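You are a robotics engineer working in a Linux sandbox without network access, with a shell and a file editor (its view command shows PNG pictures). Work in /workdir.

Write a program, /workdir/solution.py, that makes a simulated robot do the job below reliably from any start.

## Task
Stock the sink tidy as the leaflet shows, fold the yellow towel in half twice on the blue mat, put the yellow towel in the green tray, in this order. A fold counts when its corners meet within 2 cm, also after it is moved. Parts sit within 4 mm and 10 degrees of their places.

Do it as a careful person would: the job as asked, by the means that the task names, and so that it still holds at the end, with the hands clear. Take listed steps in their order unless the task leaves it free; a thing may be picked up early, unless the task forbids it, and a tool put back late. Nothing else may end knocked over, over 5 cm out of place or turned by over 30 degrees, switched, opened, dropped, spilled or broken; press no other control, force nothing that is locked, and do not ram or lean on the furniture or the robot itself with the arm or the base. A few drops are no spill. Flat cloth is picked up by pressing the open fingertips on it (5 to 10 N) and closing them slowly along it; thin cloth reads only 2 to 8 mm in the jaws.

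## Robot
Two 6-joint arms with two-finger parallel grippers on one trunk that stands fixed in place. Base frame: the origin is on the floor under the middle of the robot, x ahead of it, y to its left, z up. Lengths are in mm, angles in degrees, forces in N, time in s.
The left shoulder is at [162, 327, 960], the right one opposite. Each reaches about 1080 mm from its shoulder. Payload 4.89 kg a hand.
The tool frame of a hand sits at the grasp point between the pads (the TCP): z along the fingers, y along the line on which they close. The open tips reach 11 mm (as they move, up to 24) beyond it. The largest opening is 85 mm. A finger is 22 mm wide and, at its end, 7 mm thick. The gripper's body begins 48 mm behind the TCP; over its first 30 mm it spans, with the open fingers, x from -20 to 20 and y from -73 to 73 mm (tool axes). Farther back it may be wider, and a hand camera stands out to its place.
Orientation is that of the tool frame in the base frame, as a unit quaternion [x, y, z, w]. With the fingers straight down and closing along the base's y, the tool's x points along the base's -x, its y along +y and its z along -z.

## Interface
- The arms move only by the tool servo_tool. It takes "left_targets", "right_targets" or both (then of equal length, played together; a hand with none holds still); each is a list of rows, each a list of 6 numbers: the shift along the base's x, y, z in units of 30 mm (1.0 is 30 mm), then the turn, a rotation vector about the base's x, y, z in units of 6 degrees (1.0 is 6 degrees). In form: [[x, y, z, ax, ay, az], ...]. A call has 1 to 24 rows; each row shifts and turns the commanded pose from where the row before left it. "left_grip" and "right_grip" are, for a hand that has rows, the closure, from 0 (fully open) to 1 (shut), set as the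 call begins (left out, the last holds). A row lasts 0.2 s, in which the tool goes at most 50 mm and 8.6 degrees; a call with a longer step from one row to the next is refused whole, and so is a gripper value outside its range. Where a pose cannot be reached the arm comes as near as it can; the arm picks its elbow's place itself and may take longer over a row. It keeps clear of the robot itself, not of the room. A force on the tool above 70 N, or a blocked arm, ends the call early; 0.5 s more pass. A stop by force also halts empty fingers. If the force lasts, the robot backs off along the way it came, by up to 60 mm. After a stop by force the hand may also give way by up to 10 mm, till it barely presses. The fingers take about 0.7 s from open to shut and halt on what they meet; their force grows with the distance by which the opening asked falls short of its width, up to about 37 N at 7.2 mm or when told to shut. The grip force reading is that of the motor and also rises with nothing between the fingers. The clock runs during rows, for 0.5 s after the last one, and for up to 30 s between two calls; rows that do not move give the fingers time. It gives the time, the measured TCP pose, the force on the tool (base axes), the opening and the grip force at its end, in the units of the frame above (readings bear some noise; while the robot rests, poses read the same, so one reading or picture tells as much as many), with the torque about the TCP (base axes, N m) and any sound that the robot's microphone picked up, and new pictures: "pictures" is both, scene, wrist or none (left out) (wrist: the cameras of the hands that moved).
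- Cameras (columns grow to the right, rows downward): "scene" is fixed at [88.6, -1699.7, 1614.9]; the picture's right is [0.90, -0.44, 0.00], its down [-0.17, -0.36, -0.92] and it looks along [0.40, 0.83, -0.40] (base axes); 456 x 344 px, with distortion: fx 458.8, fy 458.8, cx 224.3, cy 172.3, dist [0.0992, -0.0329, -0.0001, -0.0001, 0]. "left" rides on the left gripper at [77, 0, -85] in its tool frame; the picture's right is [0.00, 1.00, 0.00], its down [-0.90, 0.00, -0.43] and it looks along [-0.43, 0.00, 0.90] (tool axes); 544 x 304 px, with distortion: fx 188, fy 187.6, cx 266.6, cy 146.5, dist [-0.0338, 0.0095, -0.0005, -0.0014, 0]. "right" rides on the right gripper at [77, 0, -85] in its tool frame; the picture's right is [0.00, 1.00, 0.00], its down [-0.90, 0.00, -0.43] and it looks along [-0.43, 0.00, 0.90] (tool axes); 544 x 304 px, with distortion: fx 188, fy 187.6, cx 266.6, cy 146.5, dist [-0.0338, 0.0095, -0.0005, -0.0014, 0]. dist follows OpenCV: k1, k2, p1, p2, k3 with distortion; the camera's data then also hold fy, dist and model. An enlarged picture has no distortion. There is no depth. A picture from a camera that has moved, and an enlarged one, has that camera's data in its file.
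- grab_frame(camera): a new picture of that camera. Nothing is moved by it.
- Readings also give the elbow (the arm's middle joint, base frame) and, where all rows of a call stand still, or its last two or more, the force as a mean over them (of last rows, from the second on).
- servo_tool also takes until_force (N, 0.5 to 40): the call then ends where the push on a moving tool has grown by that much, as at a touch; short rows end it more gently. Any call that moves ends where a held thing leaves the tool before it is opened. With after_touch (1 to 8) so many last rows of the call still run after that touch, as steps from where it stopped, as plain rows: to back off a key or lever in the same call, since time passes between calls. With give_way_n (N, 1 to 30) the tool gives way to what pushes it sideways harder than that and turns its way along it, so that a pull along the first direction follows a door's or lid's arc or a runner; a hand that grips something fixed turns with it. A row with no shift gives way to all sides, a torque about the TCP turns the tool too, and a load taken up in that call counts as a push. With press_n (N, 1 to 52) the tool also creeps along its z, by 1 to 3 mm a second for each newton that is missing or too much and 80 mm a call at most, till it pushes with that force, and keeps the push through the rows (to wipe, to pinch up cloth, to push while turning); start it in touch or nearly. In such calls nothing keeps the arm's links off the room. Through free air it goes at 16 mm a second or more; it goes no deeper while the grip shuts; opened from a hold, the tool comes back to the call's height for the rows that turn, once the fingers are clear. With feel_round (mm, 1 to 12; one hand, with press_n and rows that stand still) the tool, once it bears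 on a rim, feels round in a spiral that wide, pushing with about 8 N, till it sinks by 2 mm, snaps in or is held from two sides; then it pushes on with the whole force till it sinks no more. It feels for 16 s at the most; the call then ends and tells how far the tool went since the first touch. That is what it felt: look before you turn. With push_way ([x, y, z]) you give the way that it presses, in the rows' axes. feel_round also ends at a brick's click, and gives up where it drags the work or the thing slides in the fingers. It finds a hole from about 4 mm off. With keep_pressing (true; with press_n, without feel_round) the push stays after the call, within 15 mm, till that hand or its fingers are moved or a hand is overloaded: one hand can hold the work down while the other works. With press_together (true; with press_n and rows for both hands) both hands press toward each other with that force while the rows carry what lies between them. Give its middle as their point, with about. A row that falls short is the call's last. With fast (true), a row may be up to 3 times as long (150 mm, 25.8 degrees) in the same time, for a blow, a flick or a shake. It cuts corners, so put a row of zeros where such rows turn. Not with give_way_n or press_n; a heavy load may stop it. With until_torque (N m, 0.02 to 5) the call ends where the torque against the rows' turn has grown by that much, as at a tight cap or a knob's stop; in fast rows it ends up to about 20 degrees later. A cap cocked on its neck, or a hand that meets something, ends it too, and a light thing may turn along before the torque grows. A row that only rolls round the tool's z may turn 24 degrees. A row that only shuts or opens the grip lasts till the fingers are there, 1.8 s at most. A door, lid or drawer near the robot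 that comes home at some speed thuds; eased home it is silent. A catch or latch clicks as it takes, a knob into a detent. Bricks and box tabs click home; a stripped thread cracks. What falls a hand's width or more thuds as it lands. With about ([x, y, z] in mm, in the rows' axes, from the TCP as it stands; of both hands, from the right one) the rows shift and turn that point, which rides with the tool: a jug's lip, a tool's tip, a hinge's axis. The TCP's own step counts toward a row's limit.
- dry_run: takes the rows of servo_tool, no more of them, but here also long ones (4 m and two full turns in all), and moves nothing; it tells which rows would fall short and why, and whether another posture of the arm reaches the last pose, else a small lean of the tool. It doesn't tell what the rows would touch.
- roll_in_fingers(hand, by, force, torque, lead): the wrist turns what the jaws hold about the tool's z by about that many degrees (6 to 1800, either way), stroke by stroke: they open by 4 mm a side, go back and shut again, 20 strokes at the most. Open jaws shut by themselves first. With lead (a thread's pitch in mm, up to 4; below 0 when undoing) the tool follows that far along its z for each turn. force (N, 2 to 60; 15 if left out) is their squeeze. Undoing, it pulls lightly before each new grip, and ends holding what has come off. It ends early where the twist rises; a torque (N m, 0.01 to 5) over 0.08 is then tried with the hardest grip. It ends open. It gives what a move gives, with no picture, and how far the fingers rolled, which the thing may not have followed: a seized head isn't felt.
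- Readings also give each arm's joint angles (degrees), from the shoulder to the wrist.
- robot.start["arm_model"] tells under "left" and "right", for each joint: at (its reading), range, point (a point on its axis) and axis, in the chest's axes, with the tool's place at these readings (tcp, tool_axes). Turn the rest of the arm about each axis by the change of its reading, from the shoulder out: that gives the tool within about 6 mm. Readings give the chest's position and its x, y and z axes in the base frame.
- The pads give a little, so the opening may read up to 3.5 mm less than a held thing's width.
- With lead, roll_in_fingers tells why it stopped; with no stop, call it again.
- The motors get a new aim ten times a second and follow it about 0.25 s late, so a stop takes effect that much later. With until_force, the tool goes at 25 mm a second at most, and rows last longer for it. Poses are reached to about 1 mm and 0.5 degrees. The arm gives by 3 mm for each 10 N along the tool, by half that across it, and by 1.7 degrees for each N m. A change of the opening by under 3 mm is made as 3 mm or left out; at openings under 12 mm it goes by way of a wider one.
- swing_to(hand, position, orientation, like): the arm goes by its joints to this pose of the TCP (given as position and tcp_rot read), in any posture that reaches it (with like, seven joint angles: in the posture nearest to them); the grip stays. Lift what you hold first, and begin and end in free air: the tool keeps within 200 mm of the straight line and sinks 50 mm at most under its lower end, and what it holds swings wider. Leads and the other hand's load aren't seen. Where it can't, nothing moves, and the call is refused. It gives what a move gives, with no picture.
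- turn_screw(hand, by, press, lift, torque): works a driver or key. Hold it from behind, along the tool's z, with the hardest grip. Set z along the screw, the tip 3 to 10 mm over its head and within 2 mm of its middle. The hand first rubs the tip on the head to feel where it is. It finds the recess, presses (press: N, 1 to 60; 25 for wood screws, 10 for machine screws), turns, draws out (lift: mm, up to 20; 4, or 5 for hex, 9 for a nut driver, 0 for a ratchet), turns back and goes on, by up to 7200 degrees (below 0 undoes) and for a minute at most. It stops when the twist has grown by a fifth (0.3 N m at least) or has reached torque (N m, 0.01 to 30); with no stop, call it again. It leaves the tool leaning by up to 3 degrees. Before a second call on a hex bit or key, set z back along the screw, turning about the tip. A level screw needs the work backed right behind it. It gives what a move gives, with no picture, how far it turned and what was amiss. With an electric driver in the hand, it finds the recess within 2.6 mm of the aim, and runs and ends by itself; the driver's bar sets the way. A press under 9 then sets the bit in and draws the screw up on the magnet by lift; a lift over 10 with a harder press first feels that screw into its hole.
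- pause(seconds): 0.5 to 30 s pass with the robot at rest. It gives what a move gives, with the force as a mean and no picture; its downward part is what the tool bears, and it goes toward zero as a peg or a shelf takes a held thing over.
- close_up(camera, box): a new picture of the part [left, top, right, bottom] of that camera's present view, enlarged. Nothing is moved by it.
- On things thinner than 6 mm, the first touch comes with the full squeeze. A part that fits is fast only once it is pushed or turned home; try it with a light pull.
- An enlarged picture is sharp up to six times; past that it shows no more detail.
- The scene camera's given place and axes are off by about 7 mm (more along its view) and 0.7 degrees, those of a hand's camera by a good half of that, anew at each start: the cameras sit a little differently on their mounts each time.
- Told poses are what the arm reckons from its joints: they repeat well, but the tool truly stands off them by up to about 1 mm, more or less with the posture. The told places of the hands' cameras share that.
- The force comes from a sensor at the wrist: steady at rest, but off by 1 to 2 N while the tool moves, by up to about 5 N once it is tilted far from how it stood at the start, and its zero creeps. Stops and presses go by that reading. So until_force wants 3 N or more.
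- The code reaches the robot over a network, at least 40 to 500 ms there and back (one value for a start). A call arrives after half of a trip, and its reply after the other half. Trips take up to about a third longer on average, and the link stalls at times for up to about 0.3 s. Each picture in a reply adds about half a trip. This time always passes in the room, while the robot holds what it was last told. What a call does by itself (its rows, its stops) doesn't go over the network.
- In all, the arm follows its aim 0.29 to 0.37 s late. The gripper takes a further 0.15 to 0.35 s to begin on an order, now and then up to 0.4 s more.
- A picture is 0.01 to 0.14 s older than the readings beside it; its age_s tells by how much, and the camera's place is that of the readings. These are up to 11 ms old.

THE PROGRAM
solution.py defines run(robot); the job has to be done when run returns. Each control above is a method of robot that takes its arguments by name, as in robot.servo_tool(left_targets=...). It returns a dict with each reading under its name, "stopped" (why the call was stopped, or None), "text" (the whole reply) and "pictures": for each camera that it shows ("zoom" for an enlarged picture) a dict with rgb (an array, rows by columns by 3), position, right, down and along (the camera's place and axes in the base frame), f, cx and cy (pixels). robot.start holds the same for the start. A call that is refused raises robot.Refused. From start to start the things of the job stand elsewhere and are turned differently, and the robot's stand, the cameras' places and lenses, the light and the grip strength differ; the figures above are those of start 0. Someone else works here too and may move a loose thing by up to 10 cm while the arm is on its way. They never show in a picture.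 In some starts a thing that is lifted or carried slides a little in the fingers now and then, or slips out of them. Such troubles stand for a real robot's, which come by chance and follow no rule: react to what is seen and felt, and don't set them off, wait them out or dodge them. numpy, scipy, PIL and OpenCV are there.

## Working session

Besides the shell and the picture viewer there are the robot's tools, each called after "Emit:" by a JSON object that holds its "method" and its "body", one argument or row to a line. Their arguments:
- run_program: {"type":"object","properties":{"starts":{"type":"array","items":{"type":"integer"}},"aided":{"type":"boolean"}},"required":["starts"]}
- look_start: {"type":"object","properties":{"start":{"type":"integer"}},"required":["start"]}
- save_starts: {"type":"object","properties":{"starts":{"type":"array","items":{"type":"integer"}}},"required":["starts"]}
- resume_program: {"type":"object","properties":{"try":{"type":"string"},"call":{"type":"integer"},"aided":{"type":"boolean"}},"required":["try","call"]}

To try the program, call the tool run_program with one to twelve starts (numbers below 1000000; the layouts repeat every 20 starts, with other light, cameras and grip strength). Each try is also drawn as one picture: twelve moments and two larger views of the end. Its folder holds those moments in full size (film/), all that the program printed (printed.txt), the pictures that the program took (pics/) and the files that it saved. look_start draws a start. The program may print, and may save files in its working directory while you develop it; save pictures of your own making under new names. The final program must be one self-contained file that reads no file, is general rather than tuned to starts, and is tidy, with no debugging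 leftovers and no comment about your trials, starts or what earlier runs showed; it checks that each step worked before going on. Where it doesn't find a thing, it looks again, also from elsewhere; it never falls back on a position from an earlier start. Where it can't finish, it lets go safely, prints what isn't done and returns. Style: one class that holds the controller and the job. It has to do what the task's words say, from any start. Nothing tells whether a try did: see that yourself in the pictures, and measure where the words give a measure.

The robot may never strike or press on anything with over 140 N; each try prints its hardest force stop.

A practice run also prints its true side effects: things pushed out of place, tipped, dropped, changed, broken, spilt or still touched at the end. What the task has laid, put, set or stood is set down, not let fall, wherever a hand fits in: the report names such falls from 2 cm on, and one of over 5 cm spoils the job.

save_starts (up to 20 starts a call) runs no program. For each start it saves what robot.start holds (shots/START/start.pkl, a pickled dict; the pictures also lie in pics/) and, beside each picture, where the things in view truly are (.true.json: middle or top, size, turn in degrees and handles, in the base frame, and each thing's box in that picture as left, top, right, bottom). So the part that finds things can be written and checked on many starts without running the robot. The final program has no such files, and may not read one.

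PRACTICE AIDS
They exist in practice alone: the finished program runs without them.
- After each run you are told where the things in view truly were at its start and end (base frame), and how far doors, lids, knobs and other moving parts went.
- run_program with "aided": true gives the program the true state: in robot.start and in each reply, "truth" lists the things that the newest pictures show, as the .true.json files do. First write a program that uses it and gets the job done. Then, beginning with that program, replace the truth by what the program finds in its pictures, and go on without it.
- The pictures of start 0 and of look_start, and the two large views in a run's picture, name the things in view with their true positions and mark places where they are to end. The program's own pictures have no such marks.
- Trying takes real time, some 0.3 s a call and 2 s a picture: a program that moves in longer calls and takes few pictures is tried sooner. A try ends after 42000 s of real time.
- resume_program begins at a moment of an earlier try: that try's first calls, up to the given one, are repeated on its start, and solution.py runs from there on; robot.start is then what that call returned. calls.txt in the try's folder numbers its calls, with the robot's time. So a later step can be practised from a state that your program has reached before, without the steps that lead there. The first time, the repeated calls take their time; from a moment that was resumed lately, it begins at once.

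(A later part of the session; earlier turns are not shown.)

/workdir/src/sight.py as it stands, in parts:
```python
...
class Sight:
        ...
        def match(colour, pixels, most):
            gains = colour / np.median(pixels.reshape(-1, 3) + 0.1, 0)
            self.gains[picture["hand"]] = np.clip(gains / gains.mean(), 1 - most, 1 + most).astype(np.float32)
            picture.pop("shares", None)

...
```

Emit:
{"method": "run_program", "body": {
  "starts": [362,363,364,365,366,368,371,372,373,375,378,379],
  "aided": true
}}

```text
start 362: the program ran to its end; ended at 375 s after 204 calls; force stops 0; side effects: none; picture: runs/065_start362/film.png
truly, at the start (base frame, mm): white sink tidy middle [844.0, 131.0, 762.0], turned -101.0 degrees; small dish soap bottle middle [987.0, 197.0, 808.0], turned -101.0 degrees; wooden palm brush middle [910.0, 212.0, 775.0], turned 79.0 degrees; black sink stopper middle [837.0, 226.0, 760.0], turned 79.0 degrees; blue scouring block middle [776.0, 237.0, 765.0], turned -101.0 degrees; pink soap bar middle [722.0, 248.0, 764.0], turned -101.0 degrees; yellow towel middle [837.0, -178.0, 760.0], its own corners [[784.0, -105.0, 743.0], [948.0, -95.0, 742.0], [913.0, -183.0, 767.0], [741.0, -262.0, 741.0]], 25% lying open; linen tray top [798.0, -419.0, 744.0], turned -96.0 degrees; green tray middle [798.0, -419.0, 754.0], turned -96.0 degrees
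truly, at the end (base frame, mm): white sink tidy middle [845.0, 131.0, 762.0], turned -101.0 degrees; small dish soap bottle middle [952.0, 110.0, 815.0], turned -101.0 degrees; wooden palm brush middle [890.0, 122.0, 782.0], turned 80.0 degrees; black sink stopper middle [831.0, 133.0, 767.0], turned 79.0 degrees; blue scouring block middle [781.0, 144.0, 772.0], turned -101.0 degrees; pink soap bar middle [730.0, 152.0, 771.0], turned -102.0 degrees; yellow towel middle [790.0, -422.0, 747.0], its own corners [[688.0, -467.0, 758.0], [689.0, -478.0, 745.0], [681.0, -480.0, 747.0], [695.0, -470.0, 758.0]], 27% lying open; blue mat top [860.0, -165.0, 740.0], turned -90.0 degrees; linen tray top [798.0, -419.0, 744.0], turned -96.0 degrees; green tray middle [798.0, -419.0, 754.0], turned -96.0 degrees

start 363: the program ran to its end; ended at 416 s after 234 calls; force stops 0; side effects: none; picture: runs/065_start363/film.png
truly, at the start (base frame, mm): white sink tidy middle [442.0, -69.0, 762.0], turned 0.0 degrees; small dish soap bottle middle [350.0, 58.0, 808.0], turned 0.0 degrees; wooden palm brush middle [350.0, -20.0, 775.0], turned -180.0 degrees; black sink stopper middle [350.0, -94.0, 760.0], turned -180.0 degrees; blue scouring block middle [350.0, -156.0, 765.0], turned 0.0 degrees; pink soap bar middle [351.0, -211.0, 764.0], turned 0.0 degrees; yellow towel middle [728.0, -13.0, 760.0], its own corners [[655.0, -66.0, 743.0], [645.0, 98.0, 742.0], [733.0, 63.0, 767.0], [812.0, -109.0, 741.0]], 25% lying open; blue mat top [715.0, 10.0, 740.0], turned 0.0 degrees; linen tray top [1021.0, 19.0, 744.0], turned 26.0 degrees; sink tidy leaflet middle [452.0, 335.0, 873.0], turned 8.0 degrees; small brown tray middle [392.0, -70.0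, 746.0], turned 0.0 degrees
truly, at the end (base frame, mm): white sink tidy middle [442.0, -69.0, 762.0], turned 0.0 degrees; small dish soap bottle middle [443.0, 41.0, 815.0], turned 0.0 degrees; wooden palm brush middle [442.0, -23.0, 782.0], turned 180.0 degrees; black sink stopper middle [442.0, -82.0, 767.0], turned 175.0 degrees; blue scouring block middle [441.0, -134.0, 772.0], turned 0.0 degrees; pink soap bar middle [442.0, -184.0, 771.0], turned 0.0 degrees; yellow towel middle [1020.0, 28.0, 748.0], its own corners [[1107.0, -36.0, 755.0], [1119.0, -52.0, 746.0], [1118.0, -49.0, 748.0], [1112.0, -34.0, 754.0]], 27% lying open; blue mat top [715.0, 10.0, 740.0], turned 0.0 degrees; linen tray top [1021.0, 19.0, 744.0], turned 26.0 degrees; green tray middle [1021.0, 19.0, 754.0], turned 26.0 degrees; sink tidy leaflet middle [452.0, 335.0, 873.0], turned 8.0 degrees; pizza box leaflet middle [920.0, 369.0, 873.0], turned 0.0 degrees
the block sat askew

start 364: the program ran to its end; ended at 380 s after 196 calls; force stops 0; side effects: none; picture: runs/065_start364/film.png
truly, at the start (base frame, mm): white sink tidy middle [815.0, 54.0, 762.0], turned -89.0 degrees; small dish soap bottle middle [940.0, 148.0, 808.0], turned -89.0 degrees; wooden palm brush middle [862.0, 147.0, 775.0], turned 91.0 degrees; black sink stopper middle [788.0, 146.0, 760.0], turned 91.0 degrees; blue scouring block middle [726.0, 145.0, 765.0], turned -89.0 degrees; pink soap bar middle [671.0, 144.0, 764.0], turned -89.0 degrees; yellow towel middle [837.0, -227.0, 760.0], its own corners [[784.0, -155.0, 743.0], [948.0, -144.0, 742.0], [913.0, -233.0, 767.0], [742.0, -311.0, 741.0]], 25% lying open; linen tray top [854.0, -522.0, 744.0], turned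 -90.0 degrees; green tray middle [854.0, -522.0, 754.0], turned -90.0 degrees; small brown tray middle [813.0, 104.0, 746.0], turned -89.0 degrees
truly, at the end (base frame, mm): white sink tidy middle [815.0, 54.0, 762.0], turned -89.0 degrees; small dish soap bottle middle [924.0, 56.0, 815.0], turned -90.0 degrees; wooden palm brush middle [861.0, 55.0, 782.0], turned 91.0 degrees; black sink stopper middle [803.0, 55.0, 767.0], turned 91.0 degrees; blue scouring block middle [749.0, 53.0, 772.0], turned -89.0 degrees; pink soap bar middle [700.0, 53.0, 771.0], turned -89.0 degrees; yellow towel middle [846.0, -514.0, 747.0], its own corners [[761.0, -589.0, 754.0], [767.0, -595.0, 745.0], [763.0, -600.0, 748.0], [761.0, -594.0, 755.0]], 27% lying open; blue mat top [860.0, -215.0, 740.0], turned -90.0 degrees; linen tray top [854.0, -522.0, 744.0], turned -90.0 degrees; green tray middle [854.0, -522.0, 754.0], turned -90.0 degrees; white stem middle [840.0, -820.0, 773.0], turned 90.0 degrees; pizza box leaflet middle [1219.0, -420.0, 873.0], turned -90.0 degrees; new seal middle [760.0, -820.0, 754.0], turned 90.0 degrees; steel spring middle [685.0, -795.0, 748.0], turned 90.0 degrees
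truly, parts that move: brown pizza box left lid wing turns from 90 (shut) to 0 (open) degrees: 0 at the start, 0 to 0 on the way, 0 at the end; brown pizza box lid flap turns from 90 (shut) to 0 (open) degrees: 0 at the start, 0 to 0 on the way, 0 at the end; brown pizza box lid turns from 90 (shut) to 0 (open) degrees: 0 at the start, 0 to 0 on the way, 0 at the end; brown pizza box right lid wing turns from 90 (shut) to 0 (open) degrees: 0 at the start, 0 to 0 on the way, 0 at the end
the brush is no longer where it was

start 365: the program ran to its end; ended at 215 s after 115 calls; force stops 0; side effects: kit towel is still touched; picture: runs/065_start365/film.png
truly, at the start (base frame, mm): white sink tidy middle [838.0, 20.0, 762.0], turned -87.0 degrees; small dish soap bottle middle [960.0, 118.0, 808.0], turned -87.0 degrees; wooden palm brush middle [882.0, 114.0, 775.0], turned 93.0 degrees; black sink stopper middle [808.0, 110.0, 760.0], turned 93.0 degrees; blue scouring block middle [747.0, 107.0, 765.0], turned -87.0 degrees; pink soap bar middle [692.0, 104.0, 764.0], turned -87.0 degrees; yellow towel middle [837.0, -277.0, 760.0], its own corners [[784.0, -205.0, 743.0], [948.0, -194.0, 742.0], [913.0, -283.0, 767.0], [742.0, -361.0, 741.0]], 25% lying open; linen tray top [819.0, -536.0, 744.0], turned -114.0 degrees; green tray middle [819.0, -536.0, 754.0], turned -114.0 degrees
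truly, at the end (base frame, mm): white sink tidy middle [838.0, 20.0, 762.0], turned -87.0 degrees; small dish soap bottle middle [948.0, 26.0, 815.0], turned -87.0 degrees; wooden palm brush middle [885.0, 22.0, 782.0], turned 94.0 degrees; black sink stopper middle [826.0, 19.0, 767.0], turned 92.0 degrees; blue scouring block middle [774.0, 18.0, 772.0], turned -87.0 degrees; pink soap bar middle [723.0, 14.0, 771.0], turned -87.0 degrees; yellow towel middle [900.0, -47.0, 970.0], its own corners [[888.0, -11.0, 1158.0], [939.0, -112.0, 950.0], [917.0, -99.0, 741.0], [911.0, 15.0, 843.0]], 11% lying open; blue mat top [860.0, -265.0, 740.0], turned -90.0 degrees; linen tray top [819.0, -536.0, 744.0], turned -114.0 degrees; small brown tray middle [835.0, 70.0, 746.0], turned -87.0 degrees
truly, parts that move: brown pizza box lid flap turns from 90 (shut) to 0 (open) degrees: 0 at the start, 0 to 0 on the way, 0 at the end; brown pizza box left lid wing turns from 90 (shut) to 0 (open) degrees: 0 at the start, 0 to 0 on the way, 0 at the end; brown pizza box lid turns from 90 (shut) to 0 (open) degrees: 0 at the start, 0 to 0 on the way, 0 at the end; brown pizza box right lid wing turns from 90 (shut) to 0 (open) degrees: 0 at the start, 0 to 0 on the way, 0 at the end
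FAIL Trouble('not the short edge')

start 366: the program ran to its end; ended at 357 s after 201 calls; force stops 0; side effects: none; picture: runs/065_start366/film.png
truly, at the start (base frame, mm): white sink tidy middle [424.0, 12.0, 762.0], turned 9.0 degrees; small dish soap bottle middle [313.0, 123.0, 808.0], turned 9.0 degrees; wooden palm brush middle [325.0, 46.0, 775.0], turned -171.0 degrees; black sink stopper middle [337.0, -27.0, 760.0], turned -171.0 degrees; blue scouring block middle [347.0, -88.0, 765.0], turned 9.0 degrees; pink soap bar middle [355.0, -142.0, 764.0], turned 9.0 degrees; yellow towel middle [728.0, -13.0, 760.0], its own corners [[655.0, -66.0, 743.0], [645.0, 98.0, 742.0], [733.0, 63.0, 767.0], [812.0, -109.0, 741.0]], 25% lying open; blue mat top [715.0, 10.0, 740.0], turned 0.0 degrees; linen tray top [966.0, -46.0, 744.0], turned -3.0 degrees; sink tidy leaflet middle [457.0, 329.0, 873.0], turned -5.0 degrees; small brown tray middle [375.0, 3.0, 746.0], turned 9.0 degrees
truly, at the end (base frame, mm): white sink tidy middle [424.0, 12.0, 762.0], turned 9.0 degrees; small dish soap bottle middle [408.0, 120.0, 815.0], turned 10.0 degrees; wooden palm brush middle [417.0, 58.0, 782.0], turned -170.0 degrees; black sink stopper middle [427.0, 0.0, 767.0], turned -171.0 degrees; blue scouring block middle [434.0, -52.0, 772.0], turned 9.0 degrees; pink soap bar middle [443.0, -102.0, 771.0], turned 9.0 degrees; yellow towel middle [972.0, -46.0, 748.0], its own corners [[1023.0, -141.0, 753.0], [1032.0, -154.0, 745.0], [1032.0, -150.0, 747.0], [1031.0, -142.0, 754.0]], 27% lying open; blue mat top [715.0, 10.0, 740.0], turned 0.0 degrees; linen tray top [966.0, -46.0, 744.0], turned -3.0 degrees; green tray middle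 [966.0, -46.0, 754.0], turned -3.0 degrees; sink tidy leaflet middle [457.0, 329.0, 873.0], turned -5.0 degrees

start 368: the program ran to its end; ended at 173 s after 118 calls; force stops 0; side effects: kit towel is still touched; picture: runs/065_start368/film.png
truly, at the start (base frame, mm): white sink tidy middle [788.0, 99.0, 762.0], turned -90.0 degrees; small dish soap bottle middle [915.0, 190.0, 808.0], turned -90.0 degrees; wooden palm brush middle [837.0, 190.0, 775.0], turned 90.0 degrees; black sink stopper middle [763.0, 191.0, 760.0], turned 90.0 degrees; blue scouring block middle [701.0, 191.0, 765.0], turned -90.0 degrees; pink soap bar middle [646.0, 191.0, 764.0], turned -90.0 degrees; yellow towel middle [837.0, -178.0, 760.0], its own corners [[784.0, -105.0, 743.0], [948.0, -95.0, 742.0], [913.0, -183.0, 767.0], [741.0, -262.0, 741.0]], 25% lying open; linen tray top [801.0, -553.0, 744.0], turned -67.0 degrees; small brown tray middle [787.0, 149.0, 746.0], turned -90.0 degrees
truly, at the end (base frame, mm): white sink tidy middle [788.0, 99.0, 762.0], turned -90.0 degrees; small dish soap bottle middle [898.0, 99.0, 815.0], turned -91.0 degrees; wooden palm brush middle [834.0, 98.0, 782.0], turned 89.0 degrees; black sink stopper middle [776.0, 99.0, 767.0], turned 90.0 degrees; blue scouring block middle [722.0, 99.0, 772.0], turned -90.0 degrees; pink soap bar middle [672.0, 99.0, 771.0], turned -90.0 degrees; yellow towel middle [912.0, 39.0, 962.0], its own corners [[890.0, 63.0, 1157.0], [870.0, 63.0, 934.0], [954.0, 4.0, 741.0], [890.0, 72.0, 836.0]], 11% lying open; blue mat top [860.0, -165.0, 740.0], turned -90.0 degrees; linen tray top [801.0, -553.0, 744.0], turned -67.0 degrees
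truly, parts that move: brown pizza box left lid wing turns from 90 (shut) to 0 (open) degrees: 0 at the start, 0 to 0 on the way, 0 at the end; brown pizza box lid flap turns from 90 (shut) to 0 (open) degrees: 0 at the start, 0 to 0 on the way, 0 at the end; brown pizza box lid turns from 90 (shut) to 0 (open) degrees: 0 at the start, 0 to 0 on the way, 0 at the end; brown pizza box right lid wing turns from 90 (shut) to 0 (open) degrees: 0 at the start, 0 to 0 on the way, 0 at the end
FAIL Trouble('not the short edge')

start 371: the program ran to its end; ended at 428 s after 207 calls; force stops 0; side effects: none; picture: runs/065_start371/film.png
truly, at the start (base frame, mm): white sink tidy middle [829.0, 105.0, 762.0], turned -84.0 degrees; small dish soap bottle middle [946.0, 209.0, 808.0], turned -84.0 degrees; wooden palm brush middle [869.0, 201.0, 775.0], turned 96.0 degrees; black sink stopper middle [795.0, 194.0, 760.0], turned 96.0 degrees; blue scouring block middle [733.0, 188.0, 765.0], turned -84.0 degrees; pink soap bar middle [678.0, 182.0, 764.0], turned -84.0 degrees; yellow towel middle [837.0, -178.0, 760.0], its own corners [[784.0, -105.0, 743.0], [948.0, -95.0, 742.0], [913.0, -183.0, 767.0], [741.0, -262.0, 741.0]], 25% lying open; linen tray top [792.0, -416.0, 744.0], turned -105.0 degrees; green tray middle [792.0, -416.0, 754.0], turned -105.0 degrees
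truly, at the end (base frame, mm): white sink tidy middle [829.0, 106.0, 762.0], turned -84.0 degrees; small dish soap bottle middle [938.0, 117.0, 815.0], turned -84.0 degrees; wooden palm brush middle [875.0, 109.0, 782.0], turned 96.0 degrees; black sink stopper middle [817.0, 104.0, 767.0], turned 96.0 degrees; blue scouring block middle [765.0, 100.0, 772.0], turned -84.0 degrees; pink soap bar middle [714.0, 94.0, 771.0], turned -84.0 degrees; yellow towel middle [794.0, -427.0, 749.0], its own corners [[679.0, -466.0, 745.0], [694.0, -477.0, 745.0], [694.0, -475.0, 747.0], [700.0, -492.0, 778.0]], 28% lying open; blue mat top [860.0, -165.0, 740.0], turned -90.0 degrees; linen tray top [792.0, -416.0, 744.0], turned -105.0 degrees; green tray middle [792.0, -416.0, 754.0], turned -105.0 degrees; white stem middle [840.0, -770.0, 773.0], turned 90.0 degrees; steel spring middle [685.0, -745.0, 748.0], turned 90.0 degrees; new seal middle [760.0, -770.0, 754.0], turned 90.0 degrees

start 372: the program ran to its end; ended at 444 s after 252 calls; force stops 0; side effects: none; picture: runs/065_start372/film.png
truly, at the start (base frame, mm): white sink tidy middle [805.0, 155.0, 762.0], turned -85.0 degrees; small dish soap bottle middle [923.0, 258.0, 808.0], turned -85.0 degrees; wooden palm brush middle [846.0, 251.0, 775.0], turned 95.0 degrees; black sink stopper middle [772.0, 245.0, 760.0], turned 95.0 degrees; blue scouring block middle [710.0, 239.0, 765.0], turned -85.0 degrees; pink soap bar middle [655.0, 235.0, 764.0], turned -85.0 degrees; yellow towel middle [837.0, -128.0, 760.0], its own corners [[784.0, -55.0, 743.0], [948.0, -45.0, 742.0], [913.0, -133.0, 767.0], [741.0, -212.0, 741.0]], 25% lying open; linen tray top [903.0, -399.0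, 744.0], turned -106.0 degrees; small brown tray middle [799.0, 205.0, 746.0], turned -85.0 degrees
truly, at the end (base frame, mm): white sink tidy middle [805.0, 155.0, 762.0], turned -85.0 degrees; small dish soap bottle middle [915.0, 164.0, 815.0], turned -85.0 degrees; wooden palm brush middle [851.0, 160.0, 782.0], turned 95.0 degrees; black sink stopper middle [794.0, 154.0, 767.0], turned 95.0 degrees; blue scouring block middle [741.0, 150.0, 772.0], turned -84.0 degrees; pink soap bar middle [689.0, 145.0, 771.0], turned -85.0 degrees; yellow towel middle [902.0, -407.0, 748.0], its own corners [[1004.0, -366.0, 752.0], [1005.0, -348.0, 745.0], [1003.0, -348.0, 747.0], [1006.0, -351.0, 755.0]], 27% lying open; blue mat top [860.0, -115.0, 740.0], turned -90.0 degrees; linen tray top [903.0, -399.0, 744.0], turned -106.0 degrees; green tray middle [903.0, -399.0, 754.0], turned -106.0 degrees; pizza box leaflet middle [1219.0, -320.0, 873.0], turned -90.0 degrees; white stem middle [840.0, -720.0, 773.0], turned 90.0 degrees
forced redo

start 373: the program ran to its end; ended at 457 s after 236 calls; force stops 0; side effects: none; picture: runs/065_start373/film.png
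truly, at the start (base frame, mm): white sink tidy middle [800.0, 115.0, 762.0], turned -92.0 degrees; small dish soap bottle middle [931.0, 202.0, 808.0], turned -92.0 degrees; wooden palm brush middle [853.0, 205.0, 775.0], turned 88.0 degrees; black sink stopper middle [779.0, 208.0, 760.0], turned 88.0 degrees; blue scouring block middle [717.0, 210.0, 765.0], turned -92.0 degrees; pink soap bar middle [662.0, 212.0, 764.0], turned -92.0 degrees; yellow towel middle [837.0, -178.0, 760.0], its own corners [[784.0, -105.0, 743.0], [948.0, -95.0, 742.0], [913.0, -183.0, 767.0], [741.0, -262.0, 741.0]], 25% lying open; linen tray top [801.0, -421.0, 744.0], turned -111.0 degrees; green tray middle [801.0, -421.0, 754.0], turned -111.0 degrees; small brown tray middle [801.0, 165.0, 746.0], turned -92.0 degrees; steel spring middle [685.0, -745.0, 748.0], turned 90.0 degrees
truly, at the end (base frame, mm): white sink tidy middle [800.0, 115.0, 762.0], turned -92.0 degrees; small dish soap bottle middle [928.0, 172.0, 781.0], turned -73.0 degrees; wooden palm brush middle [853.0, 205.0, 775.0], turned 88.0 degrees; black sink stopper middle [779.0, 208.0, 760.0], turned 88.0 degrees; blue scouring block middle [717.0, 210.0, 765.0], turned -92.0 degrees; pink soap bar middle [662.0, 212.0, 764.0], turned -92.0 degrees; yellow towel middle [796.0, -422.0, 748.0], its own corners [[687.0, -430.0, 755.0], [678.0, -444.0, 745.0], [678.0, -443.0, 747.0], [699.0, -433.0, 755.0]], 26% lying open; blue mat top [860.0, -165.0, 740.0], turned -90.0 degrees; linen tray top [801.0, -421.0, 744.0], turned -111.0 degrees; green tray middle [801.0, -421.0, 754.0], turned -111.0 degrees
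the bottle slipped out of the fingers
the bottle is no longer where it was
the bottle is no longer where it was
the bottle is no longer where it was
the bottle is no longer where it was
FAIL Trouble('the bottle is not in the tidy')
forced redo

start 375: the program ran to its end; ended at 320 s after 182 calls; force stops 0; side effects: kit brush is still touched; kit bottle is still touched; picture: runs/065_start375/film.png
truly, at the start (base frame, mm): white sink tidy middle [804.0, 208.0, 762.0], turned -97.0 degrees; small dish soap bottle middle [941.0, 284.0, 808.0], turned -97.0 degrees; wooden palm brush middle [864.0, 294.0, 775.0], turned 83.0 degrees; black sink stopper middle [790.0, 303.0, 760.0], turned 83.0 degrees; blue scouring block middle [729.0, 310.0, 765.0], turned -97.0 degrees; pink soap bar middle [674.0, 317.0, 764.0], turned -97.0 degrees; yellow towel middle [837.0, -77.0, 760.0], its own corners [[784.0, -5.0, 743.0], [948.0, 5.0, 742.0], [917.0, -87.0, 762.0], [742.0, -161.0, 741.0]], 25% lying open; linen tray top [882.0, -304.0, 744.0], turned -114.0 degrees; small brown tray middle [809.0, 258.0, 746.0], turned -97.0 degrees
truly, at the end (base frame, mm): white sink tidy middle [811.0, 210.0, 762.0], turned -97.0 degrees; small dish soap bottle middle [926.0, 199.0, 817.0], turned -91.0 degrees; wooden palm brush middle [856.0, 204.0, 782.0], turned 83.0 degrees; black sink stopper middle [799.0, 211.0, 767.0], turned 83.0 degrees; blue scouring block middle [747.0, 216.0, 772.0], turned -96.0 degrees; pink soap bar middle [695.0, 224.0, 771.0], turned -97.0 degrees; yellow towel middle [725.0, 28.0, 744.0], its own corners [[677.0, 172.0, 747.0], [670.0, -124.0, 744.0], [850.0, -117.0, 741.0], [843.0, 168.0, 760.0]],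 59% lying open; blue mat top [860.0, -65.0, 740.0], turned -90.0 degrees; linen tray top [882.0, -304.0, 744.0], turned -114.0 degrees; small brown tray middle [816.0, 259.0, 746.0], turned -97.0 degrees; green tray middle [882.0, -304.0, 754.0], turned -114.0 degrees; sink tidy leaflet middle [1160.0, 189.0, 873.0], turned -87.0 degrees; brown pizza box left lid wing middle [958.0, 198.0, 471.0], turned to 0.0 degrees (shut 90.0, open 0.0); brown pizza box lid middle [1070.0, 196.0, 471.0], turned to 0.0 degrees (shut 90.0, open 0.0); pizza box leaflet middle [1219.0, -270.0, 873.0], turned -90.0 degrees; brown pizza box lid flap middle [1070.0, 312.0, 471.0], turned to 0.0 degrees (shut 90.0, open 0.0)
truly, parts that move: brown pizza box left lid wing turns from 90 (shut) to 0 (open) degrees: 0 at the start, 0 to 0 on the way, 0 at the end; brown pizza box lid flap turns from 90 (shut) to 0 (open) degrees: 0 at the start, 0 to 0 on the way, 0 at the end; brown pizza box lid turns from 90 (shut) to 0 (open) degrees: 0 at the start, 0 to 0 on the way, 0 at the end; brown pizza box right lid wing turns from 90 (shut) to 0 (open) degrees: 0 at the start, 0 to 0 on the way, 0 at the end
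FAIL Trouble('a move ended early: fell short')

start 378: the program ran to its end; ended at 398 s after 205 calls; force stops 0; side effects: none; picture: runs/065_start378/film.png
truly, at the start (base frame, mm): white sink tidy middle [431.0, -6.0, 762.0], turned 3.0 degrees; small dish soap bottle middle [332.0, 116.0, 808.0], turned 3.0 degrees; wooden palm brush middle [336.0, 38.0, 775.0], turned -177.0 degrees; black sink stopper middle [340.0, -36.0, 760.0], turned -177.0 degrees; blue scouring block middle [343.0, -97.0, 765.0], turned 3.0 degrees; pink soap bar middle [346.0, -152.0, 764.0], turned 3.0 degrees; yellow towel middle [728.0, -13.0, 760.0], its own corners [[655.0, -66.0, 743.0], [645.0, 98.0, 742.0], [733.0, 63.0, 767.0], [812.0, -109.0, 741.0]], 25% lying open; blue mat top [715.0, 10.0, 740.0], turned 0.0 degrees; linen tray top [1025.0, 1.0, 744.0], turned -13.0 degrees; sink tidy leaflet middle [453.0, 357.0, 873.0], turned -3.0 degrees; pizza box leaflet middle [920.0, 368.0, 873.0], turned 0.0 degrees
truly, at the end (base frame, mm): white sink tidy middle [431.0, -6.0, 762.0], turned 3.0 degrees; small dish soap bottle middle [425.0, 104.0, 815.0], turned 3.0 degrees; wooden palm brush middle [428.0, 40.0, 782.0], turned -177.0 degrees; black sink stopper middle [432.0, -18.0, 767.0], turned -177.0 degrees; blue scouring block middle [435.0, -70.0, 772.0], turned 3.0 degrees; pink soap bar middle [437.0, -122.0, 771.0], turned 2.0 degrees; yellow towel middle [1037.0, -8.0, 748.0], its own corners [[1062.0, -112.0, 753.0], [1070.0, -124.0, 745.0], [1074.0, -123.0, 748.0], [1071.0, -114.0, 755.0]], 27% lying open; blue mat top [715.0, 10.0, 740.0], turned 0.0 degrees; linen tray top [1025.0, 1.0, 744.0], turned -13.0 degrees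; green tray middle [1025.0, 1.0, 754.0], turned -13.0 degrees; sink tidy leaflet middle [453.0, 357.0, 873.0], turned -3.0 degrees

start 379: the program ran to its end; ended at 377 s after 195 calls; force stops 0; side effects: none; picture: runs/065_start379/film.png
truly, at the start (base frame, mm): white sink tidy middle [811.0, 200.0, 762.0], turned -92.0 degrees; small dish soap bottle middle [941.0, 287.0, 808.0], turned -92.0 degrees; wooden palm brush middle [863.0, 290.0, 775.0], turned 88.0 degrees; black sink stopper middle [789.0, 293.0, 760.0], turned 88.0 degrees; blue scouring block middle [727.0, 295.0, 765.0], turned -92.0 degrees; pink soap bar middle [672.0, 297.0, 764.0], turned -92.0 degrees; yellow towel middle [837.0, -78.0, 760.0], its own corners [[784.0, -5.0, 743.0], [948.0, 5.0, 742.0], [913.0, -83.0, 767.0], [741.0, -162.0, 741.0]], 25% lying open; linen tray top [846.0, -406.0, 744.0], turned -83.0 degrees; small brown tray middle [811.0, 250.0, 746.0], turned -92.0 degrees; green tray middle [846.0, -406.0, 754.0], turned -83.0 degrees
truly, at the end (base frame, mm): white sink tidy middle [811.0, 200.0, 762.0], turned -92.0 degrees; small dish soap bottle middle [920.0, 196.0, 815.0], turned -93.0 degrees; wooden palm brush middle [857.0, 198.0, 782.0], turned 89.0 degrees; black sink stopper middle [798.0, 200.0, 767.0], turned 88.0 degrees; blue scouring block middle [746.0, 202.0, 772.0], turned -92.0 degrees; pink soap bar middle [695.0, 205.0, 771.0], turned -92.0 degrees; yellow towel middle [839.0, -402.0, 749.0], its own corners [[747.0, -472.0, 750.0], [750.0, -479.0, 745.0], [754.0, -478.0, 747.0], [757.0, -488.0, 755.0]], 27% lying open; blue mat top [860.0, -65.0, 740.0], turned -90.0 degrees; linen tray top [846.0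, -406.0, 744.0], turned -83.0 degrees; green tray middle [846.0, -406.0, 754.0], turned -83.0 degrees; white stem middle [840.0, -670.0, 773.0], turned 90.0 degrees; new seal middle [760.0, -670.0, 754.0], turned 90.0 degrees; steel spring middle [685.0, -645.0, 748.0], turned 90.0 degrees; pizza box leaflet middle [1219.0, -270.0, 873.0], turned -90.0 degrees
```

```bash
cd /workdir; cat > tmp/fin.py <<'E'
import sys,re,ast,glob,numpy as np
for d in sorted(glob.glob(f'/workdir/runs/{sys.argv[1]}_start*')):
    L=open(d+'/log.txt').read().split('\n'); k=max([i for i,l in enumerate(L) if l.startswith('TAIL')],default=None)
    print('==',d[-3:],[l[:70] for l in L if l.startswith('FAIL')])
    if k is None: continue
    for l in L[k:]:
        m=re.match(r'(SHEET \w+|PEEK end|SHOT \w+) (\[\[.*?\]\])(.*)',l)
        if not m: continue
        C=np.array(ast.literal_eval(m[2])); D=np.linalg.norm(C[:,None]-C,axis=2)
        if m[1].startswith('SHOT'): print('   shot',re.sub(r"\('[lr]', ",'(',m[3]).split(' t ')[0])
        elif D[0,1]>200: print('   half c0',C[0].tolist(),'c3-c0',(C[3]-C[0]).tolist(),'c1',C[1].tolist(),'c2-c1',(C[2]-C[1]).tolist())
        else: print('  ','end ' if 'end' in m[1] else 'quar','c1',C[1].tolist(),'c2,c3,c0',[(C[i]-C[1]).tolist() for i in (2,3,0)],'spread',round(D.max()))
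E
python3 tmp/fin.py 065
```

```text
== 362 []
   half c0 [-46, 144, -20] c3-c0 [0, -6, 3] c1 [7, -143, 0] c2-c1 [-5, -2, 7]
   shot  [(0, [4, 0, -24]), (3, [5, -1, -26])] 2.4 [-32, 108, 24]
   quar c1 [14, -150, 0] c2,c3,c0 [[-7, -2, 2], [0, -1, 9], [-3, 2, 9]] spread 10
   quar c1 [-39, -134, -12] c2,c3,c0 [[-6, 0, -2], [-6, 0, 9], [-7, 4, 7]] spread 11
   shot  [(0, [20, 4, -35]), (1, [3, -1, -28]), (2, [6, -1, -40]), (3, [15, 1, -24])] 4.4 [4, -100, 29]
   quar c1 [71, -342, 4] c2,c3,c0 [[-8, -2, 2], [6, 8, 13], [-1, 11, 13]] spread 20
   end  c1 [71, -342, 4] c2,c3,c0 [[-8, -2, 2], [6, 8, 13], [-1, 11, 13]] spread 20
== 363 []
   half c0 [-41, 147, -7] c3-c0 [-1, -16, 3] c1 [-8, -145, 4] c2-c1 [-3, -5, 3]
   shot  [(0, [0, -1, -21]), (3, [-3, 0, -15])] 2.4 [-27, 108, 25]
   quar c1 [-5, -152, 0] c2,c3,c0 [[-3, -5, 2], [4, -4, 8], [2, -3, 10]] spread 11
   quar c1 [-37, -142, -5] c2,c3,c0 [[-3, -5, 1], [1, -5, 8], [-1, -3, 8]] spread 9
   shot  [(0, [-21, 2, -18]), (1, [-17, -1, -23]), (2, [-22, 0, -23]), (3, [-24, 1, -20])] 4.4 [5, -113, 29]
   quar c1 [177, -408, 5] c2,c3,c0 [[3, 1, 2], [18, 7, 8], [16, 12, 9]] spread 22
   end  c1 [177, -408, 5] c2,c3,c0 [[3, 1, 2], [18, 7, 8], [16, 12, 9]] spread 22
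== 364 []
   half c0 [-45, 147, -9] c3-c0 [-3, -19, 3] c1 [5, -144, 1] c2-c1 [-4, -6, 6]
   shot  [(0, [-7, 0, -24]), (3, [-2, 0, -16])] 2.5 [-33, 107, 25]
   quar c1 [7, -155, 0] c2,c3,c0 [[-4, -5, 3], [-2, -3, 13], [-2, -1, 14]] spread 14
   quar c1 [-30, -142, 0] c2,c3,c0 [[-5, -4, 3], [-2, -2, 13], [-2, 0, 13]] spread 13
   shot  [(0, [1, 2, -28]), (1, [-7, -1, -6]), (2, [-8, -1, -24]), (3, [-5, 0, -28])] 3.6 [6, -116, 28]
   quar c1 [147, -382, 4] c2,c3,c0 [[-4, -5, 3], [-6, 1, 10], [-6, 6, 9]] spread 13
   end  c1 [147, -382, 4] c2,c3,c0 [[-4, -5, 3], [-6, 1, 10], [-6, 6, 9]] spread 13
== 365 ["FAIL Trouble('not the short edge') Traceback (most recent call last):"]
== 366 []
   half c0 [-42, 147, -8] c3-c0 [-1, -12, 5] c1 [8, -143, 6] c2-c1 [1, -3, 9]
   shot  [(0, [1, 0, -28]), (3, [0, 0, -25])] 2.3 [-27, 104, 25]
   quar c1 [11, -147, 0] c2,c3,c0 [[-2, -3, 2], [2, -6, 9], [1, -6, 11]] spread 13
   quar c1 [-35, -129, -10] c2,c3,c0 [[-1, -3, 1], [-3, -7, 8], [-4, -7, 10]] spread 13
   shot  [(0, [-4, 2, -27]), (1, [-6, -1, -20]), (2, [-8, 0, -20]), (3, [-10, 1, -28])] 4.2 [6, -100, 28]
   quar c1 [77, -334, 4] c2,c3,c0 [[4, 0, 2], [12, 1, 9], [13, 9, 8]] spread 18
   end  c1 [77, -334, 4] c2,c3,c0 [[4, 0, 2], [12, 1, 9], [13, 9, 8]] spread 18
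== 368 ["FAIL Trouble('not the short edge') Traceback (most recent call last):"]
== 371 []
   half c0 [-46, 146, -12] c3-c0 [-1, -9, 5] c1 [7, -142, 4] c2-c1 [-1, -1, 7]
   shot  [(0, [6, 1, -27]), (3, [3, 0, -27])] 2.9 [-26, 108, 25]
   quar c1 [22, -152, 0] c2,c3,c0 [[-2, -1, 4], [7, -5, 34], [-7, -6, 10]] spread 35
   quar c1 [-17, -150, 0] c2,c3,c0 [[-3, -1, 2], [15, -25, 20], [-8, -7, 5]] spread 35
   quar c1 [-35, -144, -15] c2,c3,c0 [[-2, -2, 0], [6, -31, 19], [-9, -6, -4]] spread 37
   shot  [(1, [-7, -2, -25]), (2, [-7, -1, -29])] 4.4 [-5, -100, 29]
   quar c1 [75, -331, 4] c2,c3,c0 [[0, 2, 2], [6, -15, 33], [-15, 11, 0]] spread 47
   end  c1 [75, -331, 4] c2,c3,c0 [[0, 2, 2], [6, -15, 33], [-15, 11, 0]] spread 47
== 372 []
   half c0 [-39, 146, -12] c3-c0 [-3, -12, 9] c1 [9, -145, 2] c2-c1 [-2, -3, 2]
   shot  [(0, [3, 0, -23]), (3, [3, 0, -19])] 2.5 [-28, 107, 24]
   quar c1 [17, -150, 0] c2,c3,c0 [[-2, -3, 2], [-4, -1, 9], [-6, -1, 11]] spread 13
   quar c1 [-37, -133, -3] c2,c3,c0 [[-2, -3, 2], [-5, 0, 10], [-7, 0, 12]] spread 14
   shot  [(0, [10, 2, -23]), (1, [-5, -1, -19]), (2, [-7, -1, -21]), (3, [2, 0, -29])] 3.9 [5, -103, 29]
   quar c1 [382, -237, 4] c2,c3,c0 [[-2, 0, 2], [1, -3, 10], [-1, -18, 7]] spread 19
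   end  c1 [382, -237, 4] c2,c3,c0 [[-2, 0, 2], [1, -3, 10], [-1, -18, 7]] spread 19
== 373 ["FAIL Trouble('the bottle is not in the tidy') Traceback (most recent c"]
   half c0 [-44, 149, -6] c3-c0 [-1, -13, 2] c1 [6, -142, 4] c2-c1 [1, -2, 10]
   shot  [(0, [0, 1, -27]), (3, [1, 0, -19])] 3.2 [-30, 110, 25]
   quar c1 [11, -150, 0] c2,c3,c0 [[-2, -3, 2], [4, 0, 10], [3, 2, 11]] spread 12
   quar c1 [-36, -137, -9] c2,c3,c0 [[-2, -3, 1], [-2, 1, 12], [-2, 2, 13]] spread 13
   quar c1 [-40, -135, -18] c2,c3,c0 [[-2, -3, 1], [-5, 2, 13], [-6, 3, 15]] spread 16
   shot  [(0, [20, 9, -28]), (1, [13, -1, -26]), (2, [17, -1, -30]), (3, [18, 2, -12])] 4.3 [0, -98, 28]
   quar c1 [58, -313, 4] c2,c3,c0 [[0, 1, 2], [21, 11, 10], [9, 14, 10]] spread 26
   end  c1 [58, -313, 4] c2,c3,c0 [[0, 1, 2], [21, 11, 10], [9, 14, 10]] spread 26
== 375 ["FAIL Trouble('a move ended early: fell short')  in flatten"]
== 378 []
   half c0 [-35, 154, -4] c3-c0 [-2, -13, 1] c1 [-6, -136, 2] c2-c1 [-4, -7, 3]
   shot  [(0, [-15, 0, -27]), (3, [-17, 0, -22])] 2.2 [-27, 114, 25]
   quar c1 [-4, -140, 0] c2,c3,c0 [[-3, -6, 2], [2, -1, 10], [-1, 0, 10]] spread 11
   quar c1 [-40, -130, -8] c2,c3,c0 [[-5, -7, 1], [-2, -2, 10], [-5, 0, 9]] spread 11
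   shot  [(0, [-7, 2, -29]), (1, [-9, 0, -24]), (2, [-17, -1, -29]), (3, [-13, 1, -28])] 4.0 [5, -105, 28]
   quar c1 [106, -370, 4] c2,c3,c0 [[1, -4, 3], [10, -1, 10], [12, 8, 8]] spread 17
   end  c1 [106, -370, 4] c2,c3,c0 [[1, -4, 3], [10, -1, 10], [12, 8, 8]] spread 17
== 379 []
   half c0 [-46, 149, -9] c3-c0 [4, -9, 5] c1 [7, -142, 5] c2-c1 [0, -2, 4]
   shot  [(0, [8, 2, -26]), (3, [2, -1, -18])] 12.5 [-26, 111, 25]
   quar c1 [14, -151, 0] c2,c3,c0 [[1, -4, 1], [9, -15, 14], [-3, -4, 12]] spread 22
   quar c1 [-38, -129, -12] c2,c3,c0 [[-1, -4, 1], [-2, -17, 12], [-9, -4, 8]] spread 21
   shot  [(0, [13, 1, -37]), (1, [6, -1, -21]), (2, [3, 0, -23]), (3, [-10, 1, -34])] 3.8 [6, -113, 28]
   quar c1 [129, -366, 4] c2,c3,c0 [[4, 1, 2], [7, -9, 10], [-3, 7, 5]] spread 20
   end  c1 [129, -366, 4] c2,c3,c0 [[4, 1, 2], [7, -9, 10], [-3, 7, 5]] spread 20
```

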